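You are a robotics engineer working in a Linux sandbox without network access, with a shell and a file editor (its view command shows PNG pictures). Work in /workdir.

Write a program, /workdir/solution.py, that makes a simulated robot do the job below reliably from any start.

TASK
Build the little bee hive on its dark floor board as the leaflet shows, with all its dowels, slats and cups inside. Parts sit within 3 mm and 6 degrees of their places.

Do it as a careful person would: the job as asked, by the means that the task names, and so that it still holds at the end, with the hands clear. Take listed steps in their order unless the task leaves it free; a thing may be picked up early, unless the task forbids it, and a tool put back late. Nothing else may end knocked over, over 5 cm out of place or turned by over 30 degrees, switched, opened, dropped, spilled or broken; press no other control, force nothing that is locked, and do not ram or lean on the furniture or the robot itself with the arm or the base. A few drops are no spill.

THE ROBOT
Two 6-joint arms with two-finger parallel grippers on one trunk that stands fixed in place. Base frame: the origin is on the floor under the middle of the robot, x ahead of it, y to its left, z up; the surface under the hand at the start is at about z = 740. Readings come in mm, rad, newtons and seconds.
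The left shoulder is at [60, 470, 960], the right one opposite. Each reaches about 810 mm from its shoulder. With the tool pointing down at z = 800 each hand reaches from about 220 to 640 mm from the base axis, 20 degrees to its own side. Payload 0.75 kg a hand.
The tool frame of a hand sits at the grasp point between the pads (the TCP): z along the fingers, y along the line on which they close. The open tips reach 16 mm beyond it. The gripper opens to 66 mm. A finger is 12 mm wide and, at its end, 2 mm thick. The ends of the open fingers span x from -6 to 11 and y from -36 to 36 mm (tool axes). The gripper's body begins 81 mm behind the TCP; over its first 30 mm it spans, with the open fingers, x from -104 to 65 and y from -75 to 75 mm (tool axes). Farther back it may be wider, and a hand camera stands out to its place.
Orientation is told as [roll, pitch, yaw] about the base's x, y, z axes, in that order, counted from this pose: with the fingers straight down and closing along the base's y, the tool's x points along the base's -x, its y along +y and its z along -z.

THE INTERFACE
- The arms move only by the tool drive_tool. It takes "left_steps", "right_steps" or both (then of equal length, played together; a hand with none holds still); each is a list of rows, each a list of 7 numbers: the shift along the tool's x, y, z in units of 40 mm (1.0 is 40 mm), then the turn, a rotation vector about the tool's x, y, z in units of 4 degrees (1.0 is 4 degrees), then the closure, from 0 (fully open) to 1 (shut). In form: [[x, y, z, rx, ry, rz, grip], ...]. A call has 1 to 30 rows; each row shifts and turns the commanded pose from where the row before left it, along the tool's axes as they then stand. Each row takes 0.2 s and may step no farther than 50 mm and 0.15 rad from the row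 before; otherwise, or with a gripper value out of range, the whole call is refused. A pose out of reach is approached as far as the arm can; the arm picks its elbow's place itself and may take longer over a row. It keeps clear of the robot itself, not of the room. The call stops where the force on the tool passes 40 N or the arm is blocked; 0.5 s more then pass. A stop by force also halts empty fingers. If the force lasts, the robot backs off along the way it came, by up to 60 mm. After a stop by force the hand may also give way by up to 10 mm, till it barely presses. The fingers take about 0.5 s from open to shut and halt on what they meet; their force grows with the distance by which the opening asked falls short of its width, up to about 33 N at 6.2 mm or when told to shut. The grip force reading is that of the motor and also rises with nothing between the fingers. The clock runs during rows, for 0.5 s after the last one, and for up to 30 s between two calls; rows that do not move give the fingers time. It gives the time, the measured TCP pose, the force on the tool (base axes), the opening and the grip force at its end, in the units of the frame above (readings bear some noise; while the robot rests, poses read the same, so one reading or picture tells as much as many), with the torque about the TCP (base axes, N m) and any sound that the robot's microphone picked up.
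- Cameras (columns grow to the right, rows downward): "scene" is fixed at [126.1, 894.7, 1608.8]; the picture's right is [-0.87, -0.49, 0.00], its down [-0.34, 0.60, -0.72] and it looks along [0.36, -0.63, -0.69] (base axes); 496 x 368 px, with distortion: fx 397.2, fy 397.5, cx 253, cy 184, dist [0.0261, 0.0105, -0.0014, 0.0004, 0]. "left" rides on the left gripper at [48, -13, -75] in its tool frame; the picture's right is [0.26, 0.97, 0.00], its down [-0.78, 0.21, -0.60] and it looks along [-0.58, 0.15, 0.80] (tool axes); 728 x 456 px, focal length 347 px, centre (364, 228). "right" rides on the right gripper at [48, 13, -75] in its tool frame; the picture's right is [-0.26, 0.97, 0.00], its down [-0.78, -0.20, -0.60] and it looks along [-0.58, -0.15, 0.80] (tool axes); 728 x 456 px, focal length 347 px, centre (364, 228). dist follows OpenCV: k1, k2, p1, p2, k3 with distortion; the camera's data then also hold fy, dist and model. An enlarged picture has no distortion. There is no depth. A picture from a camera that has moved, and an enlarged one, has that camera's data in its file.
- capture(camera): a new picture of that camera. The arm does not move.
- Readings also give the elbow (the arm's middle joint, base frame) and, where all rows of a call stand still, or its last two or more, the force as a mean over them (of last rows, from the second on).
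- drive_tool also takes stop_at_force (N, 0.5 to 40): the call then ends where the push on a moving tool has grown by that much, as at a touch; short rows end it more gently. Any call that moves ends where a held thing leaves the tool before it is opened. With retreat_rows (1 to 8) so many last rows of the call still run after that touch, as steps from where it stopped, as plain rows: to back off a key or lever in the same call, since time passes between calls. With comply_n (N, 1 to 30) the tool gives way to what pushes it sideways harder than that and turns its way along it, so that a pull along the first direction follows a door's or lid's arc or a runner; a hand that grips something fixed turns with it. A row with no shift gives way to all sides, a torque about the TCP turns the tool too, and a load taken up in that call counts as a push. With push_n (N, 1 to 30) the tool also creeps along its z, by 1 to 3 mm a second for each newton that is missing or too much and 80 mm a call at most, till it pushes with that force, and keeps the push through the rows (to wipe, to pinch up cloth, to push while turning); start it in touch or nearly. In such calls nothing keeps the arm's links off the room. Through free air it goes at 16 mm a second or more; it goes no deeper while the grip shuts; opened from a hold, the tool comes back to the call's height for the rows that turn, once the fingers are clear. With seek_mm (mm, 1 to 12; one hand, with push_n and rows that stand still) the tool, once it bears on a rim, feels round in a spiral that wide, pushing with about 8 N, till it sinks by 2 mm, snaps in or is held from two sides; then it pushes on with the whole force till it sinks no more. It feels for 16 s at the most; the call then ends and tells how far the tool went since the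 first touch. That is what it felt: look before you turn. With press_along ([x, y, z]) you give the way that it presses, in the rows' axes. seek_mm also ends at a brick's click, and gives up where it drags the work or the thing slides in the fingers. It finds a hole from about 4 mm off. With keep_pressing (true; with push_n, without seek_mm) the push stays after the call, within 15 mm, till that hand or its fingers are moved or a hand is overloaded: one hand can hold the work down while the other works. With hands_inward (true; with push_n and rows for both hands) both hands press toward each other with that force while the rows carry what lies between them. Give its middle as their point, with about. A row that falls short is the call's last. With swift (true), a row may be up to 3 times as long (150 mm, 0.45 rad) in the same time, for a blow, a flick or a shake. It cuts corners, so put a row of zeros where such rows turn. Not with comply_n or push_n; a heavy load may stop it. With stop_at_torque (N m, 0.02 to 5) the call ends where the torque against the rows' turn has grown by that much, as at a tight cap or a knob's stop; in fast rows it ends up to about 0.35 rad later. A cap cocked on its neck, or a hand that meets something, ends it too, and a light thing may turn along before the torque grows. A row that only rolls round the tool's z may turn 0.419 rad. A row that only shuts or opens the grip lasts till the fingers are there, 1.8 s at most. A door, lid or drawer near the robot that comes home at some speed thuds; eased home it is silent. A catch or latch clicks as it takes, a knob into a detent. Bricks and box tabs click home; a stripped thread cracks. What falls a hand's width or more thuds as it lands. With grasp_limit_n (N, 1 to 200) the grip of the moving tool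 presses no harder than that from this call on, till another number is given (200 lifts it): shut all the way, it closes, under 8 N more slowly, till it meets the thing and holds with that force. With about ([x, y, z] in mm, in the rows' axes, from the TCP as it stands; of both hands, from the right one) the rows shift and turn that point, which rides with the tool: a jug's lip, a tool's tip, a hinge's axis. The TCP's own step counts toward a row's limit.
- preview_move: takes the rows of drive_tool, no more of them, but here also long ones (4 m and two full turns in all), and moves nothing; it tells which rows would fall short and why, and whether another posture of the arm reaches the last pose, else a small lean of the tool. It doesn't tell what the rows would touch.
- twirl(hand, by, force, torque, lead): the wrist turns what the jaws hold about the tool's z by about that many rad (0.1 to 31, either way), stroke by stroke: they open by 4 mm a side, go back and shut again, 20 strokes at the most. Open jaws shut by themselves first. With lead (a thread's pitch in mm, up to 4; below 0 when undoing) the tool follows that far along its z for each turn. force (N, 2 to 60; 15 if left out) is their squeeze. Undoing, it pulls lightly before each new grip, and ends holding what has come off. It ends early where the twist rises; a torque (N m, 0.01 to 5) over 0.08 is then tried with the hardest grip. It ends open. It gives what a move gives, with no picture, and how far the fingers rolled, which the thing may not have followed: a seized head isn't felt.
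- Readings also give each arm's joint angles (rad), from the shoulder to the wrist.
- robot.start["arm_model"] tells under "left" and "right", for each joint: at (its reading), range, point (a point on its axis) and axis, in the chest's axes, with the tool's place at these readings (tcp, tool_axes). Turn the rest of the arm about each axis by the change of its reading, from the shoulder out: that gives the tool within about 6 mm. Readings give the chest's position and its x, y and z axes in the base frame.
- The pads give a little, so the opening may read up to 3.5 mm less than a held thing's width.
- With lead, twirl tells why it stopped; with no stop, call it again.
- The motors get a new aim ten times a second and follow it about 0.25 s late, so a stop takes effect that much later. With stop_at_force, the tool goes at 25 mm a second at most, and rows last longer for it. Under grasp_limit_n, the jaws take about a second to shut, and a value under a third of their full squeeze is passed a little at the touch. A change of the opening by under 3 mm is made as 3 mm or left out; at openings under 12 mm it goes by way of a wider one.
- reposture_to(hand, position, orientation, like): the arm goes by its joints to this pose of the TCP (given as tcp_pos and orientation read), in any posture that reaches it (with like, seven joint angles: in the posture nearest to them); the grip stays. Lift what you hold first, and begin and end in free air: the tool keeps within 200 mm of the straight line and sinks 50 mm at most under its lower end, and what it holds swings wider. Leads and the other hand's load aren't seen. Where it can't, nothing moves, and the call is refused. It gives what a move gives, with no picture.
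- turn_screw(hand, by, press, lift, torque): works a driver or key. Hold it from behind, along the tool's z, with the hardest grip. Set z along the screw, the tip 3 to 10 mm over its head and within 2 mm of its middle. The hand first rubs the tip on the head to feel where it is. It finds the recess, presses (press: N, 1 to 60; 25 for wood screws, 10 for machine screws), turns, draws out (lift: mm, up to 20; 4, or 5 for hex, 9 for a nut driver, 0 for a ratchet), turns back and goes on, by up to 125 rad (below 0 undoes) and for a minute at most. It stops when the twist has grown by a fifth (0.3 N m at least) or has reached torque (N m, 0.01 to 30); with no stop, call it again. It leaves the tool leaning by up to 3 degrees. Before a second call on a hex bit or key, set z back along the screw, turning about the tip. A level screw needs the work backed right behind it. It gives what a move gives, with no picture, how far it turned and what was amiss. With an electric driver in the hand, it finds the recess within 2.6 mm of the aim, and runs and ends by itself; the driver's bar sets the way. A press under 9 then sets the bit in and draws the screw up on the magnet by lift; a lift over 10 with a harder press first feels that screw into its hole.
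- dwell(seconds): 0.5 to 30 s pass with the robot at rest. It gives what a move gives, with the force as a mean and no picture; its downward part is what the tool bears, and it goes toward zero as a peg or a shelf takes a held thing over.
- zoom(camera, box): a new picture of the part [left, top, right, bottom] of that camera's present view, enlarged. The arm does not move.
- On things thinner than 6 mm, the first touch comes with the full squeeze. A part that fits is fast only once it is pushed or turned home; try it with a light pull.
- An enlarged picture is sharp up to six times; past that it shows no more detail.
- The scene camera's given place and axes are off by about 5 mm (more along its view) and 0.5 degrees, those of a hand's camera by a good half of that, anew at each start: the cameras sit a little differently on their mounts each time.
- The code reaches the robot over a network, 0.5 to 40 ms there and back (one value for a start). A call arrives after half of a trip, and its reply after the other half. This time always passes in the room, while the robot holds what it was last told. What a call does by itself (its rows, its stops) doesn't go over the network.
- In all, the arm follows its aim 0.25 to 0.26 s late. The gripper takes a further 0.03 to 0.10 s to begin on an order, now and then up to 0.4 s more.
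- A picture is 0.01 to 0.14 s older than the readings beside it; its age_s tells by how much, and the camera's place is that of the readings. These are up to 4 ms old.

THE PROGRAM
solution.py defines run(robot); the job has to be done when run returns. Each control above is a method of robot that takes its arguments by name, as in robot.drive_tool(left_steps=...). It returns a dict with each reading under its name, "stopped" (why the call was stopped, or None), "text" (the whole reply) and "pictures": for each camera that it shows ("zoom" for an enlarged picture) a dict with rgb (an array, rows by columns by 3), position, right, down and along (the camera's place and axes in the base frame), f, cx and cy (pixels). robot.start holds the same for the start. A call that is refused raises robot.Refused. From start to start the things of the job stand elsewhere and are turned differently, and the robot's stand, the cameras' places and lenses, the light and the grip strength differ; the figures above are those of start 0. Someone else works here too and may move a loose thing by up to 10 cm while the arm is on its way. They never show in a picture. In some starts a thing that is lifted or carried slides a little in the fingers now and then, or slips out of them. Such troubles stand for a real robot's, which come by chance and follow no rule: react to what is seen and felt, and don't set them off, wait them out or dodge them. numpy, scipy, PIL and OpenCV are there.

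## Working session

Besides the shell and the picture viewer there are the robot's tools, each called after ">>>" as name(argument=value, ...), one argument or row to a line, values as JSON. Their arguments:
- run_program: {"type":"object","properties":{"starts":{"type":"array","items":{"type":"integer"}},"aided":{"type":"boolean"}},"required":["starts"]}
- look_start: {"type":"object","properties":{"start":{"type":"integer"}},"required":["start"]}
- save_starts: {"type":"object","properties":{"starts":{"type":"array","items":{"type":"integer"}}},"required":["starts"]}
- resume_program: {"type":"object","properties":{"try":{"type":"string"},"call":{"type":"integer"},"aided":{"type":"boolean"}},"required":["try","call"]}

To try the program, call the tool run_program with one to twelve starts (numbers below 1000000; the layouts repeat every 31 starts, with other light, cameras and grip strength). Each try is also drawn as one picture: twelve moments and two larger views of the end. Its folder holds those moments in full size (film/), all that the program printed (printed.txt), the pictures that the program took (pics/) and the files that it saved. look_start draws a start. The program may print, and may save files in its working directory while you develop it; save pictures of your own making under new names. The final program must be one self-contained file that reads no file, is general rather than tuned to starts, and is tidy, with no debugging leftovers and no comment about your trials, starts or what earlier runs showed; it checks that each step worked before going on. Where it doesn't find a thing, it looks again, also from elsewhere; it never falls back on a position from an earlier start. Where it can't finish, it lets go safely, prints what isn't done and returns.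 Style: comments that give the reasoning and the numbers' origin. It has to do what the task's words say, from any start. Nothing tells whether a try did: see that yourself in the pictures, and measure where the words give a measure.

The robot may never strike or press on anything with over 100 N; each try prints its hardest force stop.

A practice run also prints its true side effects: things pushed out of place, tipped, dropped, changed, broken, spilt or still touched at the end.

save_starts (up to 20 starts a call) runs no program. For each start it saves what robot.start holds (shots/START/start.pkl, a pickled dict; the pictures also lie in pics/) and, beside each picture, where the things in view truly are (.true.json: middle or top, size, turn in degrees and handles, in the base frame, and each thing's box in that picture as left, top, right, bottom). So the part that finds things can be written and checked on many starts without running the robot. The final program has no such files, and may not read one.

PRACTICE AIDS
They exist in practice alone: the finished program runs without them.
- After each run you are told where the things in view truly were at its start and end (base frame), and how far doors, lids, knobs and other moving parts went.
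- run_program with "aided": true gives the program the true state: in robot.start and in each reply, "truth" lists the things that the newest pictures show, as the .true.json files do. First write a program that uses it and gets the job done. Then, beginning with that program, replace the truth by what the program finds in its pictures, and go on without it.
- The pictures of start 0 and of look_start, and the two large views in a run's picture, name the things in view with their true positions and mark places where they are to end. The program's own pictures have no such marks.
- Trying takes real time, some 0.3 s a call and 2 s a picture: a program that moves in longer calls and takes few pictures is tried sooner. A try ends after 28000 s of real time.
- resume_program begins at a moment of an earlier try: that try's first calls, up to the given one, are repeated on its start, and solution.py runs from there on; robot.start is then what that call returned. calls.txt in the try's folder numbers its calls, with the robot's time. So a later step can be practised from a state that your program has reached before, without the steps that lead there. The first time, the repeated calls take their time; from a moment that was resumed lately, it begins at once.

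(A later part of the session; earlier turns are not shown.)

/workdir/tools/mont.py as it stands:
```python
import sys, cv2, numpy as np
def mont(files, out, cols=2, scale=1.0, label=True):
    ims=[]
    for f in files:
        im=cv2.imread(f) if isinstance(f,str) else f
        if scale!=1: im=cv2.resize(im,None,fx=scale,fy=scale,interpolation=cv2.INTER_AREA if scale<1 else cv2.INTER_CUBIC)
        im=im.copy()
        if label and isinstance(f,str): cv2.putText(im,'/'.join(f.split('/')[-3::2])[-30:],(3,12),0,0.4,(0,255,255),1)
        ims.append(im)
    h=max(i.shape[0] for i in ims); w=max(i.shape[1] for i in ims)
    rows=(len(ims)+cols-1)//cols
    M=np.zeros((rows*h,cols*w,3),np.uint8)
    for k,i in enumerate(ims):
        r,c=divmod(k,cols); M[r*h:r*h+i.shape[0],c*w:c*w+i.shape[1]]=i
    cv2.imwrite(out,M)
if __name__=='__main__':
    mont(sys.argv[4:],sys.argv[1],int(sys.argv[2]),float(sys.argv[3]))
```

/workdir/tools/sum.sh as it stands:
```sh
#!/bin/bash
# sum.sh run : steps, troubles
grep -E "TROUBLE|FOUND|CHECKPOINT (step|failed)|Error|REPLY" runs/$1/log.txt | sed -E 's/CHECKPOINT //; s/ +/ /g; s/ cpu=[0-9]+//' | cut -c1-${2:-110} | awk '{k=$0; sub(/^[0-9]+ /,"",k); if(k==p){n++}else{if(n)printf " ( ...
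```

```bash
cd /workdir && cat src/j_job.py
```

```text
# ---------------------------------------------------------------------------------------------
# The job
# ---------------------------------------------------------------------------------------------

class Seat:
    """How a kind of part goes into its place, which is depth mm below the rim.

    The hand can't be aimed as finely as most parts fit.  So the part comes down off centre and
    leaning (degrees: its +x and its +y side are lower), with its low edge surely inside, and is
    swept across till that edge catches.  A move is x, y, the lowest corner's height over the rim
    and a turn in degrees.  Each way can be mirrored in x and y.  The part is looked at from over,
    starts within so many mm of its aim, and is let go let_go mm above its place.  With stir, one
    that still stands on the rim is led round in circles.
    """

    def __init__(self, depth, lean=(0, 0), moves=((0, 0, 0, 0),), mirrors=((1, 1),), over=None, let_go=0, within=2.2,
                 stir=False):
        self.depth, self.let_go, self.within, self.stir = depth, let_go, within, stir
        self.over = over or (0, 0, depth + 20)
        self.ways = [(turn(1, rad(lean[0] * x)) @ turn(0, rad(-lean[1] * y)), np.multiply(moves, (x, y, 1, rad(x * y))))
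                     for x, y in mirrors]


CORNERS = list(itertools.product((1, -1), repeat=2))
DOWEL_DEPTH, PUSH = 13.3, 5.0
BOX = Seat(30 - DOWEL_DEPTH, within=1.4, stir=True)
SEATS = dict(
    nest=BOX, brood=BOX, honey=BOX, dowel=Seat(DOWEL_DEPTH, within=1.4, stir=True),
    # The plate is laid against the wall first.  It drops the last 17 mm: no finger fits behind it.
    plate=Seat(26, (-3, 4), [(-4, -4, 3, 0), (3.5, -4, 3, 0), (3.5, -4, 0, 0), (3, 4, -1, 0), (2, 1, -2, 0)],
               CORNERS[:2], over=(-12, 0, 46), let_go=17),
    # A slat's low end finds its notch, then the notch's end; then the high end is swung into its own.
    slat=Seat(9, (2, 10), [(-4.5, -4.5, 0, 0), (-4.5, 2, -2, 1.2), (3.5, 0, -4, 1.4), (2, 2.5, -5, -1.4),
                           (1, 1, -5, -0.3)], CORNERS),
    cup=Seat(7, (5, 5), [(-2.2, -2.2, 0, 0), (2.5, 2.5, -1, 0), (1, 1, -2, 0)], CORNERS, over=(0, 0, 52), stir=True),
    lid=Seat(LID_PLUG, (1.4, 1.4), [(-4, -4, 0, 0), (3.5, -3, -2, 0), (2, 4, -3, 0), (1, 1, -3, 0)], CORNERS),
    bung=Seat(14, (5, 5), [(-2, -2, 0, 0), (2.5, 2.5, -1, 0), (1, 1, -2, 0)], CORNERS, within=1.8, stir=True))


def dowels(box, height):
    return [("dowel", box, (x, y, height - DOWEL_DEPTH)) for x, y in HOLES[::-1]]


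STACK = ("floor", "nest", "brood", "honey", "lid")
STEPS = [*dowels("floor", FLOOR_H), ("nest", "floor", (0, 0, FLOOR_H)), ("plate", "nest", (-83, 0, 4)),
         *[("slat", "nest", (0, y, NEST_H - 9)) for y in NOTCHES], *dowels("nest", NEST_H),
         ("brood", "nest", (0, 0, NEST_H)), *dowels("brood", BROOD_H), ("honey", "brood", (0, 0, BROOD_H)),
         *[("cup", "honey", (x, y, HONEY_FLOOR - 7)) for x, y in CUP_SEATS],
         ("lid", "honey", (0, 0, HONEY_H - LID_PLUG)), ("bung", "lid", (0, 0, LID_TOP - 14.5))]


class Fitting:
    """Puts the part that an arm holds into its place, which is local on the parent."""

    def __init__(self, worker, arm, parent, local):
        self.worker, self.arm, self.part, self.parent, self.local = worker, arm, arm.held, parent, local
        self.seat, self.floor, self.belief = SEATS[self.part.kind], worker.all("floor")[0], worker.belief
        cloud = self.part.shape.cloud
        self.foot = cloud[cloud[:, 2] < 4] * [1, 1, 0] @ local[:3, :3].T       # in the parent's axes
        self.spin = pose(local[:3, :3])

    def place(self):
        return self.parent.T @ pose(p=self.local[:3, 3])

    def tool(self, x=0, y=0, z=0, yaw=0, lean=np.eye(4)):
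        return self.place() @ upright(x, y, z, yaw) @ lean @ self.spin @ inv(self.part.local)

    def now(self):
        """The part's pose against its place."""
        return inv(self.place()) @ self.part.T @ inv(self.spin)

    def height(self):
        return apply(self.now(), self.foot)[:, 2].max()

    def press(self, poses, push=PUSH):
        self.arm.follow(np.vstack([self.arm.line(a, b, 2) for a, b in zip(poses, poses[1:])]), -push * UP, onward=True)

    def poses(self, way, above=0):
        lean, moves = way
        rim = self.seat.depth - apply(lean, self.foot)[:, 2].min()
        return [self.tool(x, y, rim + z + above, yaw, lean) for x, y, z, yaw in moves]

    def ways(self):
        """The ways that the arm can take, those with the most room first."""
        arm, relief, rated = self.arm, self.worker.relief([self.part]), []
        for way in self.seat.ways:
            T = np.array(self.poses(way) + self.poses(way, 15)[:1])
            room = min(relief.headroom(T, finger_cloud(arm.gap), 2).min(), relief.headroom(T, BODY_CLOUD, 6).min())
            rated.append((min(slack(arm.joints_for(T)).min(), 0.2) + min(room, 5) / 50, way))
        rated.sort(key=lambda entry: -entry[0])
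        note(" ways", np.array([r for r, _ in rated]) * 100)
        return [way for rating, way in rated if rating > min(0.1, rated[0][0] - 0.05)]

    def attempt(self, way):
        arm, seat = self.arm, self.seat
        arm.go(self.poses(way, 15)[0])
        for k in range(5):
            arm.approach(self.poses(way, 3)[0])
            if k == 0:
                self.worker.look_in_hand(arm, 0.2)
            start, corners = self.poses(way, 3)[0], self.foot @ self.spin[:3, :3]
            fitting_note(self, "rim", start)
            miss = apply(self.part.T, corners) - apply(start @ self.part.local, corners)
            if norm(miss[:, :2], axis=1).max() < seat.within:
                break
        poses, free = [start, *self.poses(way)], np.count_nonzero(way[1][:, 2] > 0)
        if free:
            self.press(poses[:free + 1], 0)
        self.press(poses[free:])
        fitting_note(self, "swept")
        inside = self.tool(z=max(seat.depth - 3, seat.let_go))
        self.press([poses[-1], inside])
        fitting_note(self, "in")
        for r in (2.5, 4, 5.5) if seat.stir else ():
            if self.now()[2, 3] > seat.depth - 2.5:
                self.press([inside, *(self.tool(*p) for p in ring(r, seat.depth - 1, 8)[[*range(8), 0]]), inside])
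                fitting_note(self, "stirred")
        if self.now()[2, 3] < seat.depth - 1.5:
            self.press([inside, self.tool(z=seat.let_go)])
        self.worker.shake()
        self.worker.look_in_hand(arm, 1.0)
        fitting_note(self, "home")
        return self.height() < seat.let_go + min((seat.depth - seat.let_go) / 2, 5) and norm(self.now()[:2, 3]) < 3.5

    def centre(self):
        """A box has some play on its dowels, which mustn't add up from level to level: it is nudged
        till it stands square over the floor board."""
        aim, last = np.zeros(3), self.tool()
        for _ in range(8):
            T = inv(self.floor.T) @ self.part.T @ inv(self.spin)
            off = np.r_[T[:2, 3], yaw_of(T)]
            note(" centre", off * [1, 1, 57.3], "aim", aim * [1, 1, 57.3])
            if norm(off * [1, 1, 70]) < 1:
                break
            aim = np.clip(aim - 0.7 * off, [-3, -3, -0.03], [3, 3, 0.03])
            self.press([last, last := self.tool(*aim[:2], 0, aim[2])], 0)

    def check(self):
        """Looks at the part after letting go, in doubt from a second side too; tells whether it sits.
        A picture tells little along its rays, so it is the height that counts: the rim guides the rest."""
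        part, worker, views = self.part, self.worker, []
        size = np.ptp(part.shape.points, axis=0)
        play = spread([0.8, 0.8, 0.3], [0.15, 0.15, 0.5] if size.max() > 100 else 1.5)
        self.local, self.spin = self.local @ inv(self.spin), np.eye(4)      # it looks the same without that turn
        for _ in range(2):
            self.belief.put(part, self.parent, self.local, spread(0, 0))
            arm = worker.go_to_see([part], apply(part.T, (0, 0, size[2] / 2)), max(150, 1.5 * size.max()), views)
            views.append(worker.look(arm, [part])[0])
            before = self.belief.save()
            free = worker.refit(views[-1], part, spread([1.5, 1.5, 3 + self.seat.let_go / 2], 3))
            fitting_note(self, "as left %.2f" % free)
            astray, left = self.height() > 2.5 or norm(self.now()[:2, 3]) > 4.5, self.belief.save()
            self.belief.restore(before)
            seated = worker.refit(views[-1], part, play)
            fitting_note(self, "as seated %.2f" % seated)
            if seated and (not astray or seated > free - 0.03):
                return True
            self.belief.restore(left)
            if free and not astray:
                return True
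        part.lost = not free
        return False

    def run(self):
        arm, seat = self.arm, self.seat
        self.worker.travel(arm, self.tool(*seat.over))
        self.worker.look_in_hand(arm, 0.4)
        if self.floor.lost:
            raise Trouble("the hive isn't where it was")
        ways = self.ways()
        for k in range(5):
            if self.attempt(ways[k % len(ways)]):
                if seat is BOX:
                    self.centre()
                self.worker.let_go(arm, self.parent)
                return self.check()
            arm.go(shift(z=seat.depth + 12 - self.now()[2, 3]) @ arm.tool.T, 8)
        raise Trouble("the %s doesn't go in" % self.part.kind)


class Builder(Worker):
    def choose(self, kind, goal, lift):
        """Of like parts, the one that is easy to take now and would be hard to get at later."""
        loose = [part for part in self.all(kind) if not part.built]
        if not loose:
            self.look_round()
            raise Trouble("no %s was in sight" % kind)
        hive = apply(self.all("floor")[0].T, grid(-80, 80, -80, 80, 0, 140, 1000))

        def cost(part):
            try:
                now = plan_leg(self, part, goal, lift, 1).cost
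            except Trouble:
                now = 100
            later = Relief([hive, *pieces_of(other for other in self.parts if other is not part)])
            later = Stances(list(self.arms.values()), HANDLING[kind], part.T[None], later).cost.min()
            return now - min(later, 25) * (kind == "dowel")

        return min(loose, key=cost) if len(loose) > 1 else loose[0]

    def put_aside(self, arm):
        """Stands the held part on the nearest free spot that suits the grasp as it now is.  If it has
        turned too far in the fingers for that, it is let down leaning, and drops the last bit."""
        part, how, relief = arm.held, HANDLING[arm.held.kind], self.relief([arm.held])
        spots, tight = (x[:100000 // len(how.turns)] for x in free_spots(self, part, relief))
        spots, tight = (spots[:, None] @ how.turns).reshape(-1, 4, 4), np.repeat(tight, len(how.turns))
        tight = tight + norm(spots[:, :3, 3] - part.T[:3, 3], axis=1) / 200
        for stance in (np.eye(4), pose(rot(2, -yaw_of(part.T)) @ part.T[:3, :3])):
            tips = apply(stance @ inv(part.local), how.fingers) - 1.5 * UP
            low = np.vstack([tips, apply(stance, part.shape.cloud)])[:, 2].min()
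            ends = spots @ shift(z=-low) @ stance
            cost = awkwardness(arm, how.fingers, ends @ inv(part.local), relief, 30) + tight
            if np.isfinite(cost).any():
                self.set_down(arm, ends[np.argmin(cost)])
                return
        raise Trouble("there is no room to set the %s down" % part.kind)

    def recover(self):
        """After trouble: gets the hand empty and clear, and makes sure how the part then stands."""
        arm = self.working
        if arm.held and arm.gap < HANDLING[arm.held.kind].width - 4:        # it has slipped out
            self.belief.put(arm.held, None, on_table(arm.held.T), spread(0, 0))
            arm.held.lost, arm.held = True, None
        if not arm.held and arm.grip == 1:
            self.release(arm, arm.gap + 14)
        self.rise(arm)
        if part := arm.held:
            self.put_aside(arm)
            self.search(part, anew=True)

    def persist(self, work, tries):
        """Does a piece of work till it says that it is done; it is told how often it has gone wrong."""
        setbacks, trouble = 0, None
        for _ in range(tries):
            try:
                if trouble:
                    self.recover()
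                    trouble = None
                for lost in [part for part in self.parts if part.lost]:
                    self.search(lost)
                if work(setbacks):
                    return
            except Trouble as error:
                note("TROUBLE", error)
                setbacks, trouble = setbacks + 1, error
        raise trouble or Trouble("it didn't come right in %d tries" % tries)

    def put_in(self, kind, base, at):
        parent, seat, part = self.all(base)[0], SEATS[kind], None

        def move(setbacks):
            nonlocal part
            goal, lift = parent.T @ shift(*at) @ shift(z=seat.let_go), seat.over[2] - seat.let_go
            if part not in self.parts:
                part = self.choose(kind, goal, lift)
            leg = plan_leg(self, part, goal, lift, chance=setbacks)
            note("LEG", kind, leg.arm.hand, leg.final, "tilt %.0f" % np.degrees(np.arcsin(-leg.grasp[2, 0])), part.T[:3, 3], leg.end[:3, 3])
            local = shift(z=-seat.let_go) @ inv(parent.T) @ leg.end
            self.pick(part, leg)
            save_note(self, "picked", (part, leg, parent, local))
            if leg.final:
                part.built = Fitting(self, leg.arm, parent, local).run()
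            else:
                self.set_down(leg.arm, leg.end)
            return part.built

        self.persist(move, 14)

    def nudge(self, boxes, floor, arm, touch, way):
        """Pushes the first box along.  The hand is aimed at where the box should be, and presses a little
        harder each time, since the arm is softer than the box's friction.  Its camera tells when to stop:
        a bit early, as the joints break free in jerks of up to 2 mm."""
        def tool(ahead):
            return pose(p=ahead * along) @ boxes[0].T @ touch

        along = boxes[0].T[:3, :2] @ way[:2]
        self.take_turn(arm)
        arm.ask_gap(0)
        self.travel(arm, tool(-30))
        self.look(arm)
        arm.go(tool(-12))
        self.look(arm)
        if floor.lost:
            raise Trouble("the hive isn't where it was")
        path, goal = arm.line(arm.tool.T, tool(0), 3), arm.joints_for(tool(lacking(boxes, floor, way))[None])
        seen_at, before = tool(-0.6), self.belief.save()
        start = tool(0)  # dev
        note(" start", *misfits(boxes, floor), "lack %.1f" % lacking(boxes, floor, way))
        for force in np.arange(0, 18, 0.4):         # the whole stack slides at about 14 N
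            if lacking(boxes, floor, way) < 0.8:
                break
            arm.follow(goal if force else path, force * along, onward=force > 0)
            note("  push %.1f" % force, deg6(between(start, arm.tool.T)), "F", arm.force)
            if between(seen_at, arm.tool.T)[:3] @ along > 0.6:
                self.belief.restore(before)
                self.shake()
                self.belief.loosen(arm.tool, spread(1, 0.3))
                self.belief.loosen(boxes[0], spread(1.5 * np.abs(way) * [1, 1, 0], [0, 0, 0.6]))
                seen_at = arm.tool.T
                self.look(arm)
                note("  now", *misfits(boxes, floor), "lack %.1f" % lacking(boxes, floor, way))
        arm.go(tool(-30), 10)

    def inspect(self, floor, boxes):
        """Looks at the stack twice with each hand: what one side's pictures get amiss, the other's undo."""
        self.shake()
        for hand in (self.working, self.other(self.working)):
            self.working, views = hand, []
            for _ in range(2):
                arm = self.go_to_see([floor, *boxes[:3]], (floor.T + boxes[-1].T)[:3, 3] / 2, 330, views)
                views.append(self.look(arm)[0])
        note("MISFIT", *misfits(boxes, floor))
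        if floor.lost:
            raise Trouble("the hive isn't where it was")

    def square_up(self):
        """Each box has about 2 mm of play on its dowels, and fitting the later parts pushes it about.
        So the lowest box that is off is nudged back, till all stand square over the floor board:
        within half the 3 mm allowed, since what lies in a box has a play of its own."""
        floor, *boxes = [part for kind in STACK for part in self.all(kind) if part.built]
        rounds = itertools.count()

        def improve(_):
            self.inspect(floor, boxes)
            for k, misfit in enumerate(misfits(boxes, floor)):
                if norm(misfit) > 1.5 and (plan := plan_nudge(self, boxes[k:], floor)) and next(rounds) < 7:
                    self.nudge(boxes[k:], floor, *plan)
                    return False
            return True

        self.persist(improve, 12)
        return {box.kind: norm(misfit[:2]) for box, misfit in zip(boxes, misfits(boxes, floor))}

    def finish(self):
        """Leaves both hands empty and clear of the work."""
        def withdraw(_):
            self.recover()
            for arm in (self.working, self.other(self.working)):
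                self.park(arm)
            return True

        for part in self.parts:
            part.lost = False
        self.persist(withdraw, 3)


def run(robot):
    builder, steps = Builder(robot), list(STEPS)
    try:
        builder.survey()
        checkpoint_note(builder, steps)
        while steps:
            if steps[0][0] in ("brood", "lid"):     # the small parts have just pushed their box about
                builder.square_up()
            builder.put_in(*steps[0])
            del steps[0]
            checkpoint_note(builder, steps)
        astray = [kind for kind, off in builder.square_up().items() if off > 3]
        print("Not done: bringing the %s within 3 mm." % " and ".join(astray) if astray else "The hive is built.")
    except Trouble as trouble:
        note("FAILED", trouble)
        left = ["%s on the %s" % step[:2] for step in steps] + ["squaring up the stack"]
        print("Stopped, as %s.  Not done: %s." % (trouble, ", ".join(left)))
    try:
        builder.finish()
    except Trouble as trouble:
        print("Not done: clearing the hands away, as %s." % trouble)
```

```bash
cd /workdir && cat tools/dev.py; for r in 35 45 65; do echo == $r; tools/sum.sh 029_start$r | head -30; done
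```

```text
import sys,os,time,json,pickle
os.environ.setdefault('OMP_NUM_THREADS','1'); sys.path.insert(0,'/workdir/tools')
import numpy as np, cv2
from hive import *
import hive as hv
from mont import mont
np.set_printoptions(precision=2,suppress=True,linewidth=190)
KIND={'nest box':'nest','brood box':'brood','honey box':'honey','hive lid':'lid','hive dowel':'dowel','entrance plate':'plate','bamboo slat':'slat','feeder cup':'cup','vent bung':'bung','hive floor':'floor','slat rest':'rest','dowel block':'tray'}
def tpose(t):
    k=KIND.get(t['name']); c=t['centre']
    P=upright(c[0],c[1],t['foot_top_z'][0],rad(t['yaw']+90))
    return k,P@shift({'nest':5,'plate':7.5,'floor':7.5}.get(k,0))
def truth(s):
    T={}
    for c in ['scene','left','right']:
        for t in json.load(open(f'/workdir/shots/{s%31}/pics/000_{c}.true.json'))['things']: T[(t['name'],tuple(t['centre']))]=t
    return [x for x in map(tpose,T.values()) if x[0]]
def deg6(x): return np.r_[x[:3],np.degrees(x[3:])]
def draw(fit,scale=1,im=None):
    view=fit.view
    if im is None:
        im=view.rgb[:,:,::-1].copy(); im[view.robot>0]=im[view.robot>0]*.7+np.array([50,0,0])
        if scale!=1: im=cv2.resize(im,None,fx=scale,fy=scale,interpolation=cv2.INTER_CUBIC)
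    for e in fit.edges:
        for (u,v),h in zip(e.uv,e.hits()):
            cv2.circle(im,(int(((u+.5)*scale-.5)*16),int(((v+.5)*scale-.5)*16)),14,(0,255,0) if h>.4 else (255,0,255),-1,cv2.LINE_AA,4)
    return im
class Rec:
    """records all replies"""
    def __init__(s,robot): s.r=robot; s.start=robot.start; s.Refused=robot.Refused; s.log=[]
    def __getattr__(s,n):
        def f(**k):
            r=getattr(s.r,n)(**k); s.log.append((n,k,r)); return r
        return f
class Play:
    def __init__(s,start,log): s.start=start; s.log=list(log); s.Refused=RuntimeError
    def __getattr__(s,n):
        def f(**k):
            m,_,r=s.log.pop(0); assert m==n,(m,n); return r
        return f
def startno(): return int(os.getcwd().split('start')[-1].split('_')[0])
np.set_printoptions(precision=1,suppress=True,linewidth=190,floatmode='fixed')
class Count:
    """counts calls; logs stops, sounds and the truth"""
    def __init__(s,robot): s.r=robot; s.start=robot.start; s.Refused=robot.Refused; s.known={}; s.limit=1e9
    def __getattr__(s,n):
        if n.startswith('__'): raise AttributeError(n)
        def f(**k):
            if hv.CALLS[0]>s.limit: raise RuntimeError('too many calls')
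            r=getattr(s.r,n)(**k); hv.CALLS[0]+=1; hv.CALLS[1]=r.get('clock',hv.CALLS[1])
            extra=[l for l in r['text'].split('\n') if l.strip() and l.split(':')[0] not in s.start and not l.startswith(('left_','right_','chest','clock'))]
            if n not in('capture','zoom') and (r['stopped'] or 'out of reach' in r['text'] or any('sound' in l or 'hear' in l or 'thud' in l or 'click' in l for l in extra) or n!='drive_tool' or 'push_n' in k): note('   REPLY',r['stopped'],' | '.join(extra)[:400])
            pickle.dump((hv.CALLS[0],n,k,{a:({c:{x:y for x,y in p.items() if x!='rgb'} for c,p in b.items()} if a=='pictures' else b) for a,b in r.items() if a not in('text','truth')}),open('replies.pkl','ab'))
            if n=='capture' and r.get('truth'): pickle.dump((hv.CALLS[0],r['truth']),open('truth.pkl','ab'))
            return r
        return f
def setup(robot):
    hv.LOG=open('log.txt','w'); os.makedirs('see',exist_ok=True); os.makedirs('ck',exist_ok=True); hv.PICS='see'; hv.SAVE[0]=checkpoint; return Count(robot)
def bind(w,R):
    w.robot=R
    for a in w.arms.values(): a.robot=R
class Slim(pickle.Pickler):
    def persistent_id(s,o):
        if isinstance(o,Shape):
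            for k,v in SHAPES.items():
                if v is o: return k
class Fat(pickle.Unpickler):
    def persistent_load(s,k): return SHAPES[k]
def checkpoint(w,tag='',extra=None):
    R=w.robot; bind(w,None)
    if tag is None: smooth=extra.smooth; extra.smooth=None
    with open('ck/%s%04d.pkl'%('v' if tag is None else '',hv.CALLS[0]),'wb') as f: Slim(f).dump((w,hv.CALLS,extra))
    bind(w,R)
    if tag is None: extra.smooth=smooth
    else: note('CHECKPOINT',tag,'t=%.0f cpu=%.0f'%(hv.CALLS[1],time.process_time()))
def resume(R,path):
    w,c,extra=Fat(open(path,'rb')).load(); hv.CALLS[:]=c; bind(w,R)
    if isinstance(extra,View): extra.smooth=cv2.GaussianBlur(extra.rgb.astype(np.float32),(0,0),0.8)
    return w,extra
def unpickle(path):
    out=[]
    with open(path,'rb') as f:
        while True:
            try: out.append(pickle.load(f))
            except EOFError: return out
== 35
 | 94 step 0 | 120 step 1 | 145 step 2 | 173 step 3 | 221 step 4 | 269 step 5 | 303 step 6 | 327 step 7 | 352 step 8 | 435 step 9 | 462 step 10 | 486 step 11 | 538 step 12
602 TROUBLE the cup doesn't go in
617 FOUND cup [ 1.7 0.4 0.0 0.0 0.0 -125.3]
680 TROUBLE the cup doesn't go in
681 TROUBLE there is no room to set the cup down (x2)
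698 FOUND cup [ 0.9 1.3 0.0 -0.0 0.0 56.8]
768 TROUBLE the cup doesn't go in
783 FOUND cup [-1.6 -0.3 0.0 0.0 0.0 89.9] | 809 step 13 | 833 step 14 | 1025 step 15
1039 TROUBLE the bung isn't in the hand as it was taken (x2)
1054 FOUND bung [ 0.5 -1.9 -0.0 -0.0 -0.0 123.0] | 1079 step 16
== 45
 | 96 step 0 | 120 step 1 | 157 step 2 | 191 step 3 | 242 step 4 | 294 step 5 | 319 step 6 | 344 step 7 | 368 step 8 | 437 step 9 | 462 step 10 | 486 step 11 | 542 step 12
630 TROUBLE the cup doesn't go in
645 FOUND cup [ -0.7 0.7 0.0 -0.0 -0.0 -133.3]
714 TROUBLE the cup doesn't go in
728 FOUND cup [-0.4 1.0 0.0 -0.0 0.0 46.3] | 752 step 13 | 797 step 14 | 1049 step 15 | 1074 step 16
== 65
 | 100 step 0 | 126 step 1 | 150 step 2 | 175 step 3 | 227 step 4 | 261 step 5 | 293 step 6 | 321 step 7 | 349 step 8 | 427 step 9 | 452 step 10 | 478 step 11 | 505 step 12 | 553 step 13
645 TROUBLE the cup doesn't go in
660 FOUND cup [ 2.1 -3.0 0.0 -0.0 -0.0 -146.5]
731 TROUBLE the cup doesn't go in
747 FOUND cup [ -2.1 -1.1 0.0 -0.0 -0.0 -98.4]
818 TROUBLE the cup doesn't go in
834 FOUND cup [-1.6 -1.1 0.0 -0.0 0.0 3.5]
895 TROUBLE the cup doesn't go in
910 FOUND cup [ -0.6 0.6 0.0 -0.0 0.0 146.8]
984 TROUBLE the cup doesn't go in
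999 FOUND cup [ -1.1 -0.9 0.0 -0.0 -0.0 -74.1] | 1044 step 14 | 1181 step 15 | 1208 step 16
```

```bash
cd /workdir && awk '$1>=538 && $1<=620' runs/029_start35/log.txt | grep -v "^[0-9]* *pic" | cut -c1-170 | head -90
```

```text
538   see check ne97/25 br90/98 tr96/21
538   refit honey 90/273
538  as left 0.90 [ 2.1  1.5 -1.2  0.2  0.2  0.2] F [5.9 3.3 0.1] h -0.7
538   refit honey 89/272
538  as seated 0.89 [ 1.6  0.9 -0.4  0.1  0.0  0.2] F [5.9 3.3 0.1] h -0.2
538 CHECKPOINT step 12 t=811 cpu=78
538 LEG cup right True tilt 35 [ 473.6 -359.2  740.2] [529.6  -8.8 885.0]
539 travel right 9 [ 0.5  0.1  1.3 -0.2 -0.4 -0.2]
540   see take_hold fl98/59 re81/113 cu94/119
542  near [-0.5  0.7 -0.6 -0.2 -0.1  0.2]
544   see take_hold fl95/15 re81/78 cu91/170
544  down [ 0.5 -0.5  0.9  0.2 -0.2 -0.9] [-3.4  0.6  0.8]
545  gap 27.5 [ 2.1 -0.4  0.5  0.3 -0.4 -0.7]
547   see pick fl99/15 re78/56 cu92/118
547    slid [-1.4 -0.1  0.6  0.0 -0.4 -0.0]
547 CHECKPOINT picked t=821 cpu=78
549 travel right 40 [ 0.6 -0.4 -0.1 -0.0  0.1 -0.1]
550   see run ho92/221 cu85/117
550    slid [ 0.1 -0.0  0.0 -0.1 -0.0  0.1]
550  ways [30.0 30.0 26.8  0.7]
553   see attempt ho88/257 cu84/117
553    slid [ 0.1  0.0 -0.1  0.1  0.1 -0.0]
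553  rim [ 1.1 -0.4  0.7  0.2 -0.1  0.2] F [1.0 0.0 1.4] h 14.0
554  swept [-2.8  0.3  5.7  4.6  5.7  0.1] F [-3.4 -2.2  4.5] h 7.4
555  in [-0.5 -0.8  4.3 -0.0  0.3 -0.0] F [-2.2 -3.8  4.3] h 4.4
557   see attempt ho91/204 cu55/90
557   refit cup 89/90
557    slid [-0.8  0.0 -0.1 -0.8 11.9  0.6]
557  home [-3.4 -1.3  4.6 -2.1 11.7  0.0] F [-1.6 -3.0  6.2] h 7.5
561   see attempt ho89/193 cu89/61
561    slid [-0.1 -0.0  0.0 -0.0  0.5 -0.0]
561  rim [ 0.8  0.5  1.0 -0.3  0.4  0.3] F [0.0 1.5 1.9] h 14.2
562  swept [-0.2 -2.2  8.3  5.3 -5.0 -0.1] F [-3.5 -5.7  4.8] h 10.0
563  in [-0.4 -1.2  4.6  0.3 -0.0 -0.2] F [-3.6 -5.4  4.3] h 4.7
564  stirred [-0.3 -1.8  3.1  0.1  0.5 -0.4] F [ 3.2  2.5 -0.2] h 3.2
566   see attempt ho94/122 cu70/60
566    slid [-0.4 -0.0 -0.3 -0.1  3.6  0.0]
566  home [ 3.0 -1.4  3.5 -0.4  3.5 -1.1] F [-1.5 -2.7  6.2] h 4.3
570   see attempt ho90/202 cu79/61
570    slid [ 0.5  0.0 -0.0  0.0 -1.4 -0.1]
570  rim [ 0.6  1.7  3.9  0.5 -1.8  0.0] F [-0.9  0.3  3.6] h 17.6
571  swept [ 2.7 -0.4 13.9 -4.1 -5.6 -1.1] F [-1.0  0.3 10.3] h 15.6
572  in [-0.4  1.6  7.4  0.8 -0.1 -0.3] F [2.0 5.7 4.1] h 7.6
573  stirred [ 1.8 -1.1  5.9  0.5  0.1 -0.5] F [3.8 3.8 4.6] h 6.0
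574  stirred [ 3.3 -2.7  5.5  0.4  0.1 -0.6] F [3.2 3.4 3.9] h 5.6
575  stirred [ 3.4 -2.6  5.2  0.6  0.1 -0.6] F [5.3 5.5 2.0] h 5.3
577   see attempt ho94/117 cu76/58
577    slid [-0.4  0.0 -0.4 -0.0  3.1  0.0]
577  home [ 3.3 -2.6  5.8  0.3  2.8 -1.1] F [-0.1 -0.7  7.7] h 6.4
581   see attempt ho93/234 cu84/62
581    slid [ 0.5  0.0 -0.1  0.0 -1.5 -0.1]
581  rim [-0.1  2.1 -0.0  0.3 -1.6  0.2] F [0.4 1.0 1.2] h 13.0
582  swept [-2.3  1.7  4.9  5.2  5.1  0.0] F [1.3 2.8 5.3] h 6.6
583  in [ 0.7 -1.5  7.8  0.8 -0.0 -0.5] F [-1.1 -1.4  7.3] h 8.0
584  stirred [ 2.4 -2.7  6.7  0.6  0.1 -0.8] F [3.9 4.5 3.1] h 6.9
585  stirred [ 3.2 -3.0  6.4  0.7 -0.1 -0.8] F [5.6 5.2 3.2] h 6.6
586  stirred [ 4.6 -2.9  6.2  0.4 -0.1 -0.6] F [6.9 5.9 2.8] h 6.3
587   see attempt ho90/100 cu81/29
587    slid [ 0.9  0.0  0.3 -0.1  4.3  0.1]
587  home [ 4.2 -3.3  5.4 -0.6  4.0 -0.8] F [6.9 5.9 2.8] h 6.4
591   see attempt ho95/108 cu90/60
591    slid [-0.6  0.0 -0.3  0.1  4.3 -0.3]
591  rim [-3.6  0.9  5.6 -1.3  3.6  0.3] F [-0.7  0.2  3.7] h 18.0
592  rim [-1.7  4.3 10.1 -0.0 -1.0  0.7] F [-3.4  0.5  9.6] h 23.6
593  rim [-0.5  3.9 10.4  0.2 -1.2  0.4] F [-3.5 -0.8  9.8] h 24.0
594  rim [-0.5  3.4 10.1 -0.0 -1.1  0.5] F [-6.6 -3.2 13.6] h 23.6
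595  rim [-0.3  2.7 10.5  0.2 -1.1  0.5] F [-3.8 -2.3 13.2] h 24.0
596  swept [ 0.8  4.7 23.1  5.9 -6.4  0.8] F [-1.8 -1.6 18.6] h 25.1
597  in [ 1.5  3.9 14.1  2.2  0.1 -0.2] F [-6.7 -5.7 14.8] h 14.6
598  stirred [ 2.6  3.6 13.6  1.7  0.0 -0.1] F [ 1.9  3.3 12.0] h 14.0
599  stirred [ 3.0  3.0 13.6  1.4 -0.2  0.2] F [ 5.1  6.4 10.4] h 13.9
600  stirred [ 4.6  2.1 13.7  1.2 -0.3  0.1] F [ 6.0  6.5 10.6] h 14.0
601   see attempt ho98/51 cu97/59
601    slid [-0.3  0.0 -0.1  0.2  0.1 -0.4]
601  home [ 4.5  1.9 14.0  0.7 -0.1  0.2] F [ 6.0  6.5 10.6] h 14.2
602 TROUBLE the cup doesn't go in
604 travel right 19 [ -0.7  -3.9 -10.5   0.0   1.2  -0.7]
605   see set_down ne91/116 br94/53 ho100/30 fl91/161 tr98/153 pl98/55 cu89/107
605    slid [-0.7 -0.1 -0.3  0.0 -0.6 -0.0]
607  set [-0.6  0.0 -0.8  0.3  0.6 -0.3] [-3.2 -1.6  6.1]
612 travel right 12 [ 0.1 -1.9  0.3  0.0  0.5 -0.3]
613   see search ne87/164 br95/83 ho92/80 fl94/96 tr95/264 re85/114 pl81/92 cu85/58 bu81/27
616 travel right 28 [-2.9 -3.1 -1.4 -0.3  0.5 -0.4]
617   see search ne75/122 br88/80 ho96/71 fl92/115 tr59/66 re83/204 pl85/47 cu77/50
617 score 1.3
617 confirm cup [388.0 -11.0] [392.0  -9.0] 0.83 -6
617 FOUND cup [   1.7    0.4    0.0    0.0    0.0 -125.3]
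617 LEG cup right True tilt 35 [392.3  -8.9 740.0] [526.0 -10.8 885.2]
618 travel right 25 [-0.2 -1.0 -2.0 -0.2  0.3 -0.1]
619   see take_hold ne88/153 br87/92 ho87/68 fl93/169 tr94/164 re83/57 pl83/141 cu95/120
```

```bash
cd /workdir && cat tools/build.py tools/pics.py tools/tr.py | head -90
```

```text
import glob,sys
src=''.join(open(f).read() for f in sorted(glob.glob('/workdir/src/[a-z]_*.py')))
open('/workdir/tools/hive.py','w').write(src+open('/workdir/tools/notes.py').read())
import sys,glob; sys.path.insert(0,'/workdir/tools')
from mont import *
run=sys.argv[1]; cols=int(sys.argv[2]); scale=float(sys.argv[3]); fs=[]
for a in sys.argv[4:]:
    r,a=a.split(':') if ':' in a else (run,a)
    lo,hi=(a.split('-')+[a])[:2]
    fs+=[f for f in sorted(glob.glob('/workdir/runs/%s/see/*.jpg'%r)) if int(lo)<=int(f[-8:-4])<=int(hi)]
mont(fs,'/workdir/view/a.png',cols,scale,False); print([f[-8:-4] for f in fs])
import sys; sys.path.insert(0,'/workdir/tools')
from dev import *
import collections
def history(run):
    H=collections.defaultdict(list)
    for c,T in unpickle('/workdir/runs/%s/truth.pkl'%run):
        T=T['things'] if isinstance(T,dict) else T
        for t in T: H[t['name']].append((c,t))
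    return H
if __name__=='__main__':
  for run in sys.argv[2:]:
    H=history(run); last=None; out=[]
    for c,t in H[sys.argv[1]]:
        v=np.r_[t['centre'],t['yaw']]
        if last is None or np.abs(v-last).max()>.9: out.append('%d:%s'%(c,' '.join('%g'%x for x in (v if last is None else (v-first).round(1))))); first=v if last is None else first; last=v
    print(run,' | '.join(out)[:600])
```

```bash
cd /workdir && python3 tools/pics.py 029_start35 3 0.8 547-591
```

```text
['0547', '0550', '0553', '0557', '0561', '0566', '0570', '0577', '0581', '0587', '0591']
```

View /workdir/view/a.png

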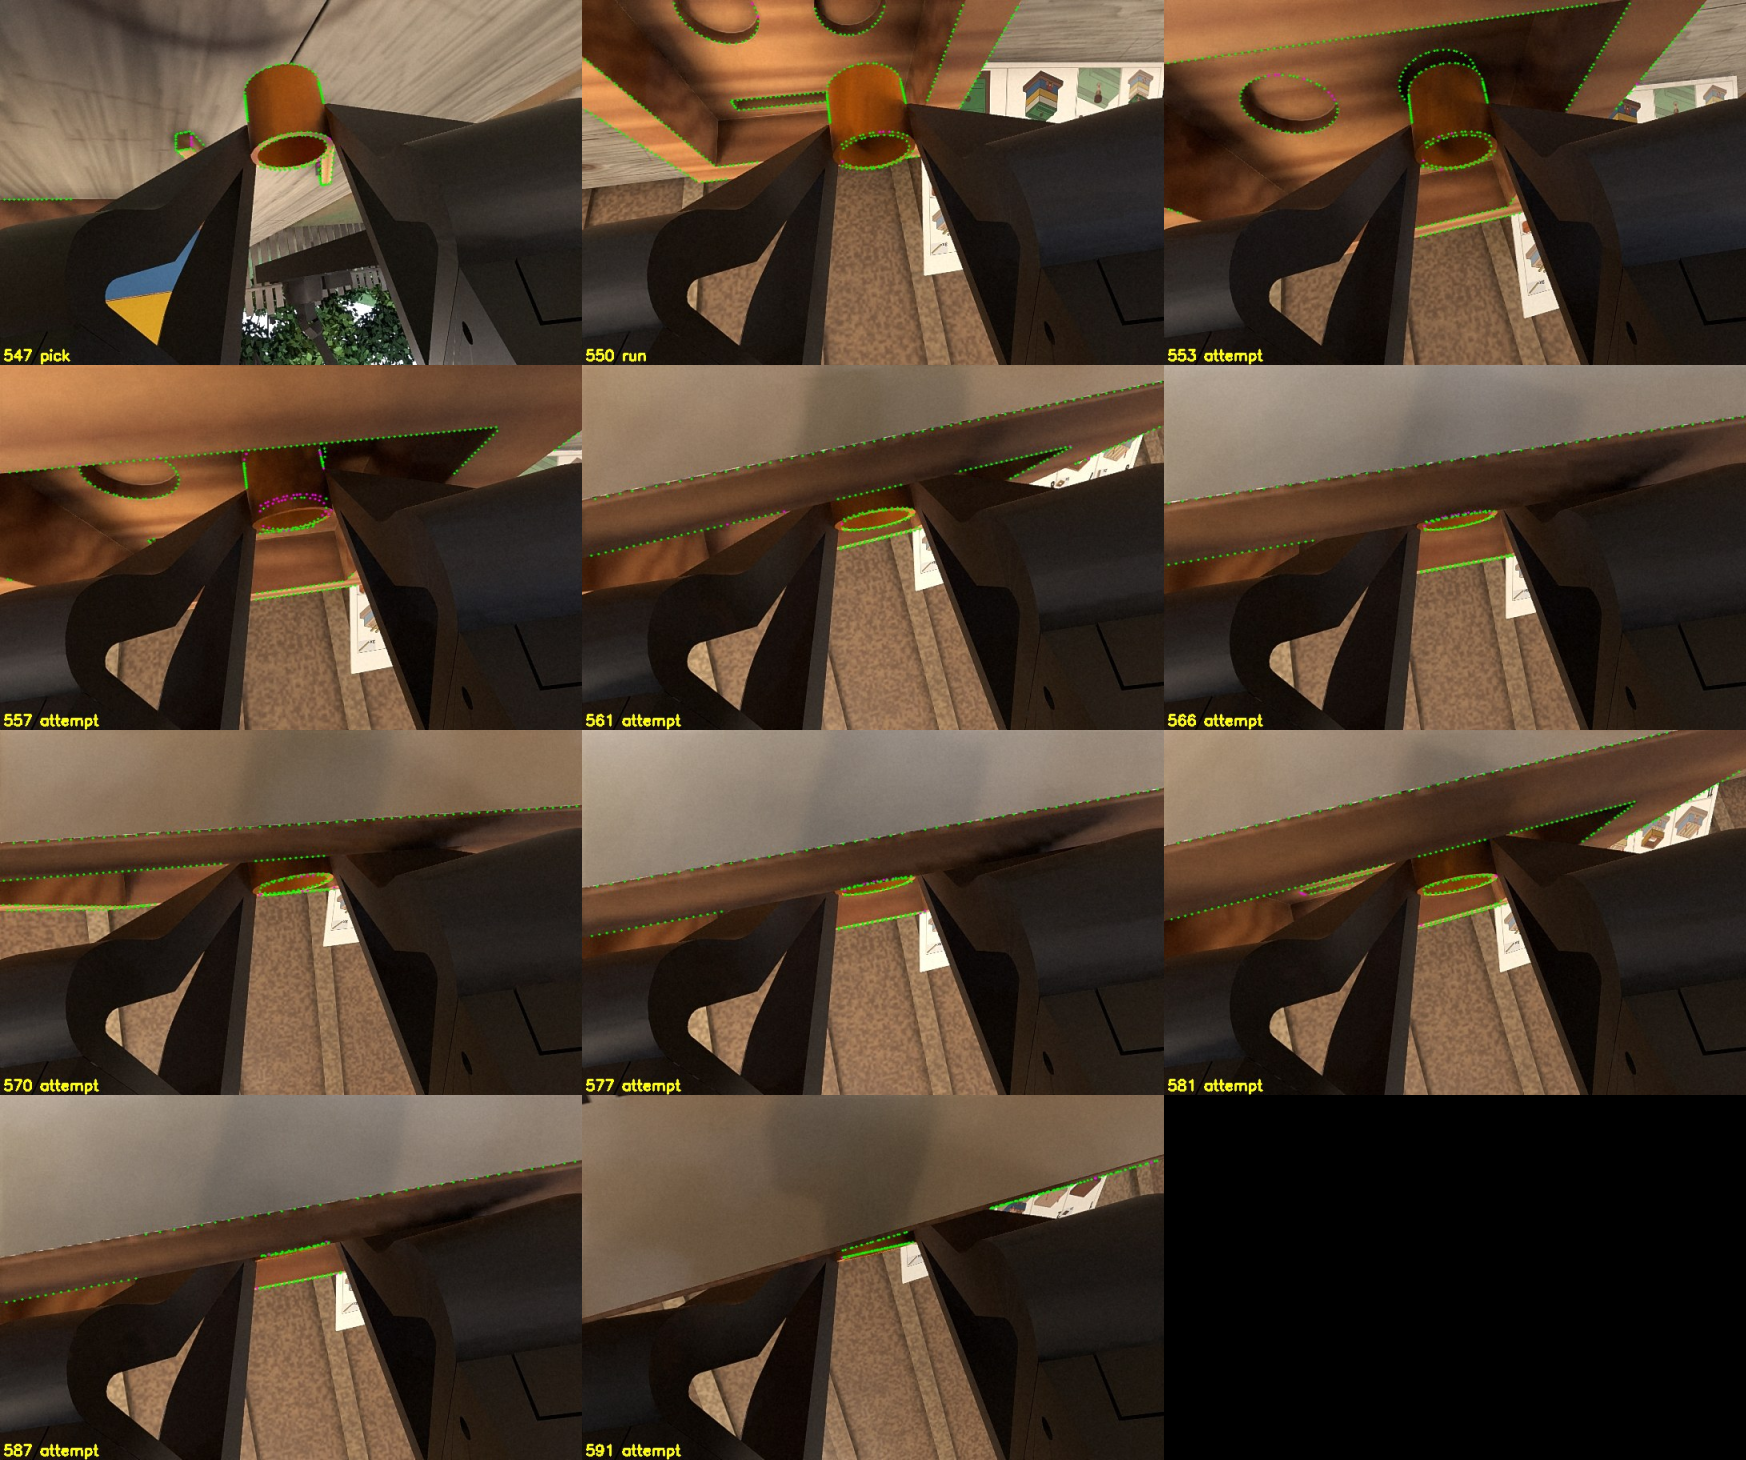

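```bash
cd /workdir && ls runs | tr '\n' ' '; echo; grep -l "leaves\|left the\|slipped\|no longer" runs/*/log.txt | head -20; grep -h "REPLY" runs/*/log.txt | sed -E 's/^[0-9]+ +//' | sed -E 's/[0-9.]+/N/g' | cut -c1-120 | sort | uniq -c | sort -rn | head -20
```

```text
002_start1 003_start0 004_start0 004_start1 004_start2 004_start3 005_start0 006_start0 007_start0 007_start1 007_start3 007_start5 008_start0 008_start1 008_start2 009_start0 009_start1 010_start0 011_start0 012_start0 012_start1 012_start10 012_start15 012_start4 012_start6 013_start0 013_start1 013_start10 013_start11 013_start13 013_start14 013_start2 013_start3 013_start5 013_start7 013_start8 013_start9 014_start1 015_start1 015_start10 015_start11 015_start15 015_start6 015_start8 016_start1 016_start10 016_start11 016_start15 016_start6 016_start8 017_start1 017_start8 018_start1 018_start10 018_start11 018_start15 018_start6 018_start8 019_start0 020_start12 020_start13 020_start14 020_start16 020_start17 020_start2 020_start3 020_start31 020_start4 020_start5 020_start7 020_start9 021_start4 022_start4 023_start4 024_start14 025_start3 026_start3 027_start32 027_start37 027_start40 027_start49 028_start39 029_start35 029_start41 029_start42 029_start45 029_start46 029_start50 029_start62 029_start65 029_start69 029_start75 029_start78 029_start79 
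runs/020_start2/log.txt
runs/027_start37/log.txt
runs/027_start49/log.txt
runs/029_start41/log.txt
      4 REPLY stopped in row N (left hand): the held thing left the tool; the commanded pose is now the measured one left joints
      2 REPLY stopped in row N (left hand): the force on the tool passed its limit at N N (the readings are from after the stop)
      1 REPLY stopped in row N (right hand): the held thing left the tool; the commanded pose is now the measured one right join
```

```bash
cd /workdir && cat > tools/att.py <<'E'
import sys,glob,re,collections
S=collections.defaultdict(list)
for pat in sys.argv[1:]:
  for f in sorted(glob.glob('/workdir/runs/%s/log.txt'%pat)):
    kind=None;n=0
    def flush():
        if kind and n: S[kind].append(n)
    for l in open(f):
        w=l.split()
        if len(w)<2: continue
        if w[1]=='LEG': flush(); kind=w[2]; n=0
        if w[1]=='home': n+=1
    flush()
for k,v in S.items(): print(k,len(v),sorted(collections.Counter(v).items()))
E
python3 tools/att.py '029*' '027*'; echo; python3 tools/att.py '020*' '021*' '022*'
```

```text
dowel 96 [(1, 96)]
nest 18 [(1, 12), (2, 5), (5, 1)]
plate 16 [(1, 12), (2, 3), (4, 1)]
slat 49 [(1, 10), (2, 34), (3, 4), (5, 1)]
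brood 16 [(1, 16)]
honey 15 [(1, 12), (2, 2), (4, 1)]
cup 40 [(1, 28), (3, 2), (5, 10)]
lid 15 [(1, 8), (2, 5), (3, 2)]
bung 15 [(1, 15)]

dowel 68 [(1, 68)]
nest 12 [(1, 5), (2, 6), (3, 1)]
plate 12 [(1, 8), (2, 3), (4, 1)]
slat 34 [(1, 23), (2, 9), (3, 2)]
brood 11 [(1, 11)]
honey 11 [(1, 11)]
cup 22 [(1, 20), (2, 2)]
lid 12 [(1, 9), (2, 3)]
bung 11 [(1, 11)]
```

```bash
cd /workdir && for f in runs/020_start2 runs/027_start37 runs/027_start49 runs/029_start41; do echo == $f; grep -B7 -A1 "held thing left" $f/log.txt | cut -c1-150; done; grep -h "TROUBLE" runs/0[12]*/log.txt | sed -E 's/^[0-9]+ +//' | cut -c1-90| sort | uniq -c | sort -rn | head -30
```

```text
== runs/020_start2
511 travel left 19 [0.1 0.6 0.7 0.2 0.2 0.3]
512 travel right 22 [-2.8 -0.1 -1.3 -0.2  0.2 -0.0]
513   see hover ne87/77 br94/61 ho88/303 fl93/130 tr83/11
515  near [ 1.0 -0.6  1.5  0.2 -0.0 -0.2]
517   see down ne91/38 br97/75 ho88/256 fl98/47
517  down [ 1.5 -0.0 -0.1  0.1 -0.0 -0.0] [-3.9 -2.7  2.1]
518  gap 19.6 [ 1.5  0.5 -0.1  0.1 -0.1  0.0]
519    REPLY stopped in row 4 (right hand): the held thing left the tool; the commanded pose is now the measured one right joints allow a turn about t
519 TROUBLE the right arm was stopped: stopped in row 4 (right hand): the held thing left the tool; the commanded pose is now the measured one
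523 travel right 9 [-2.3 -2.5 -5.7 -0.4  1.0 -0.5]
== runs/027_start37
577  near [-0.8 -0.5  0.8 -0.0 -0.1  0.1]
579   see take_hold li67/286 fl97/65
579  down [-0.9  0.3 -2.0  0.5  0.2 -0.0] [-1.4  1.4  1.2]
580  gap 17.5 [-0.9 -0.1 -2.0  0.5  0.2 -0.1]
582   see pick ne97/17 li65/265 fl96/70
582    slid [ 0.4 -0.2 -0.0  0.3 -0.1 -0.3]
582 CHECKPOINT picked t=889 cpu=70
583    REPLY stopped in row 6 (left hand): the held thing left the tool; the commanded pose is now the measured one left joints allow a turn about the
583 TROUBLE the left arm was stopped: stopped in row 6 (left hand): the held thing left the tool; the commanded pose is now the measured one
587 travel left 7 [-3.5  0.3 -5.2  0.7  0.8  0.0]
== runs/027_start49
366  down [-2.7 -0.3 -4.3 -0.3  0.6  0.1] [-5.0 -1.9  0.5]
368  near [ 0.3 -0.2  0.1  0.0  0.1 -0.2]
369  down [ 0.3 -0.2  1.2 -0.1  0.0  0.0] [0.3 0.5 1.2]
370  gap 19.6 [-0.4 -0.4 -0.7 -0.1 -0.1  0.0]
372   see pick br96/240
372    slid [-0.7 -0.2 -2.0 -0.2 -0.0  0.1]
372 CHECKPOINT picked t=545 cpu=42
373    REPLY stopped in row 11 (left hand): the held thing left the tool; the commanded pose is now the measured one left joints allow a turn about th
373 TROUBLE the left arm was stopped: stopped in row 11 (left hand): the held thing left the tool; the commanded pose is now the measured one
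377 travel left 7 [-2.2 -2.4 -4.6 -0.5  0.7 -0.2]
== runs/029_start41
298  near [ 1.2 -1.0  0.4 -0.1 -0.1 -0.1]
300   see take_hold sl90/52 sl94/142 re74/65 cu88/55
300  down [ 1.2  0.9 -0.5  0.5 -0.2  0.0] [-4.3  4.7  2.3]
301  gap 10.9 [ 1.1 -0.2 -0.7  0.2 -0.0  0.3]
303   see pick sl80/114 sl91/88 re79/103 cu96/22
303    slid [-0.1  0.3 -0.1  0.2 -0.3  0.0]
303 CHECKPOINT picked t=469 cpu=55
304    REPLY stopped in row 14 (left hand): the held thing left the tool; the commanded pose is now the measured one left joints allow a turn about th
304 TROUBLE the left arm was stopped: stopped in row 14 (left hand): the held thing left the tool; the commanded pose is now the measured one
308 travel left 15 [-1.9 -0.2 -1.2  0.2  0.6  0.0]
--
587  near [-0.8  0.6  0.9 -0.1 -0.2  0.0]
589   see take_hold ne98/49 ho86/315 fl86/31 re81/28
589  down [-0.3 -0.2  0.4 -0.1 -0.1 -0.1] [ 0.1 -0.2  1.7]
590  gap 19.7 [-0.4 -0.1  0.1 -0.1 -0.1 -0.1]
592   see pick ne97/42 br96/43 ho84/244 fl80/20
592    slid [-0.1 -0.2 -0.1  0.5 -0.0 -0.2]
592 CHECKPOINT picked t=936 cpu=83
593    REPLY stopped in row 7 (left hand): the held thing left the tool; the commanded pose is now the measured one left joints allow a turn about the
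593 TROUBLE the left arm was stopped: stopped in row 7 (left hand): the held thing left the tool; the commanded pose is now the measured one
597 travel left 8 [-2.9 -3.2 -1.8  0.5  0.8  0.2]
     35 TROUBLE the fingers don't get down round the cup
     27 TROUBLE something isn't where it was
     24 TROUBLE the fingers don't get down round the dowel
     23 TROUBLE the fingers don't get down round the lid
     17 TROUBLE the fingers don't get down round the honey
     11 TROUBLE there is no room to set the slat down
     10 TROUBLE the cup doesn't go in
      7 TROUBLE the fingers don't get down round the slat
      5 TROUBLE the slat doesn't go in
      5 TROUBLE the rest can't be found
      4 TROUBLE the cup isn't between the fingers
      2 TROUBLE there is no room to set the cup down
      2 TROUBLE the dowel isn't in the hand as it was taken
      2 TROUBLE the bung isn't in the hand as it was taken
      1 TROUBLE the slat isn't in the hand as it was taken
      1 TROUBLE the slat isn't between the fingers
      1 TROUBLE the right arm was stopped: stopped in row 4 (right hand): the held thing left the 
      1 TROUBLE the nest isn't in the hand as it was taken
      1 TROUBLE the nest doesn't go in
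      1 TROUBLE the lid isn't in the hand as it was taken
      1 TROUBLE the left arm was stopped: stopped in row 7 (left hand): the held thing left the to
      1 TROUBLE the left arm was stopped: stopped in row 6 (left hand): the held thing left the to
      1 TROUBLE the left arm was stopped: stopped in row 14 (left hand): the held thing left the t
      1 TROUBLE the left arm was stopped: stopped in row 11 (left hand): the held thing left the t
      1 TROUBLE the dowel doesn't go in
      1 TROUBLE the brood isn't between the fingers
```

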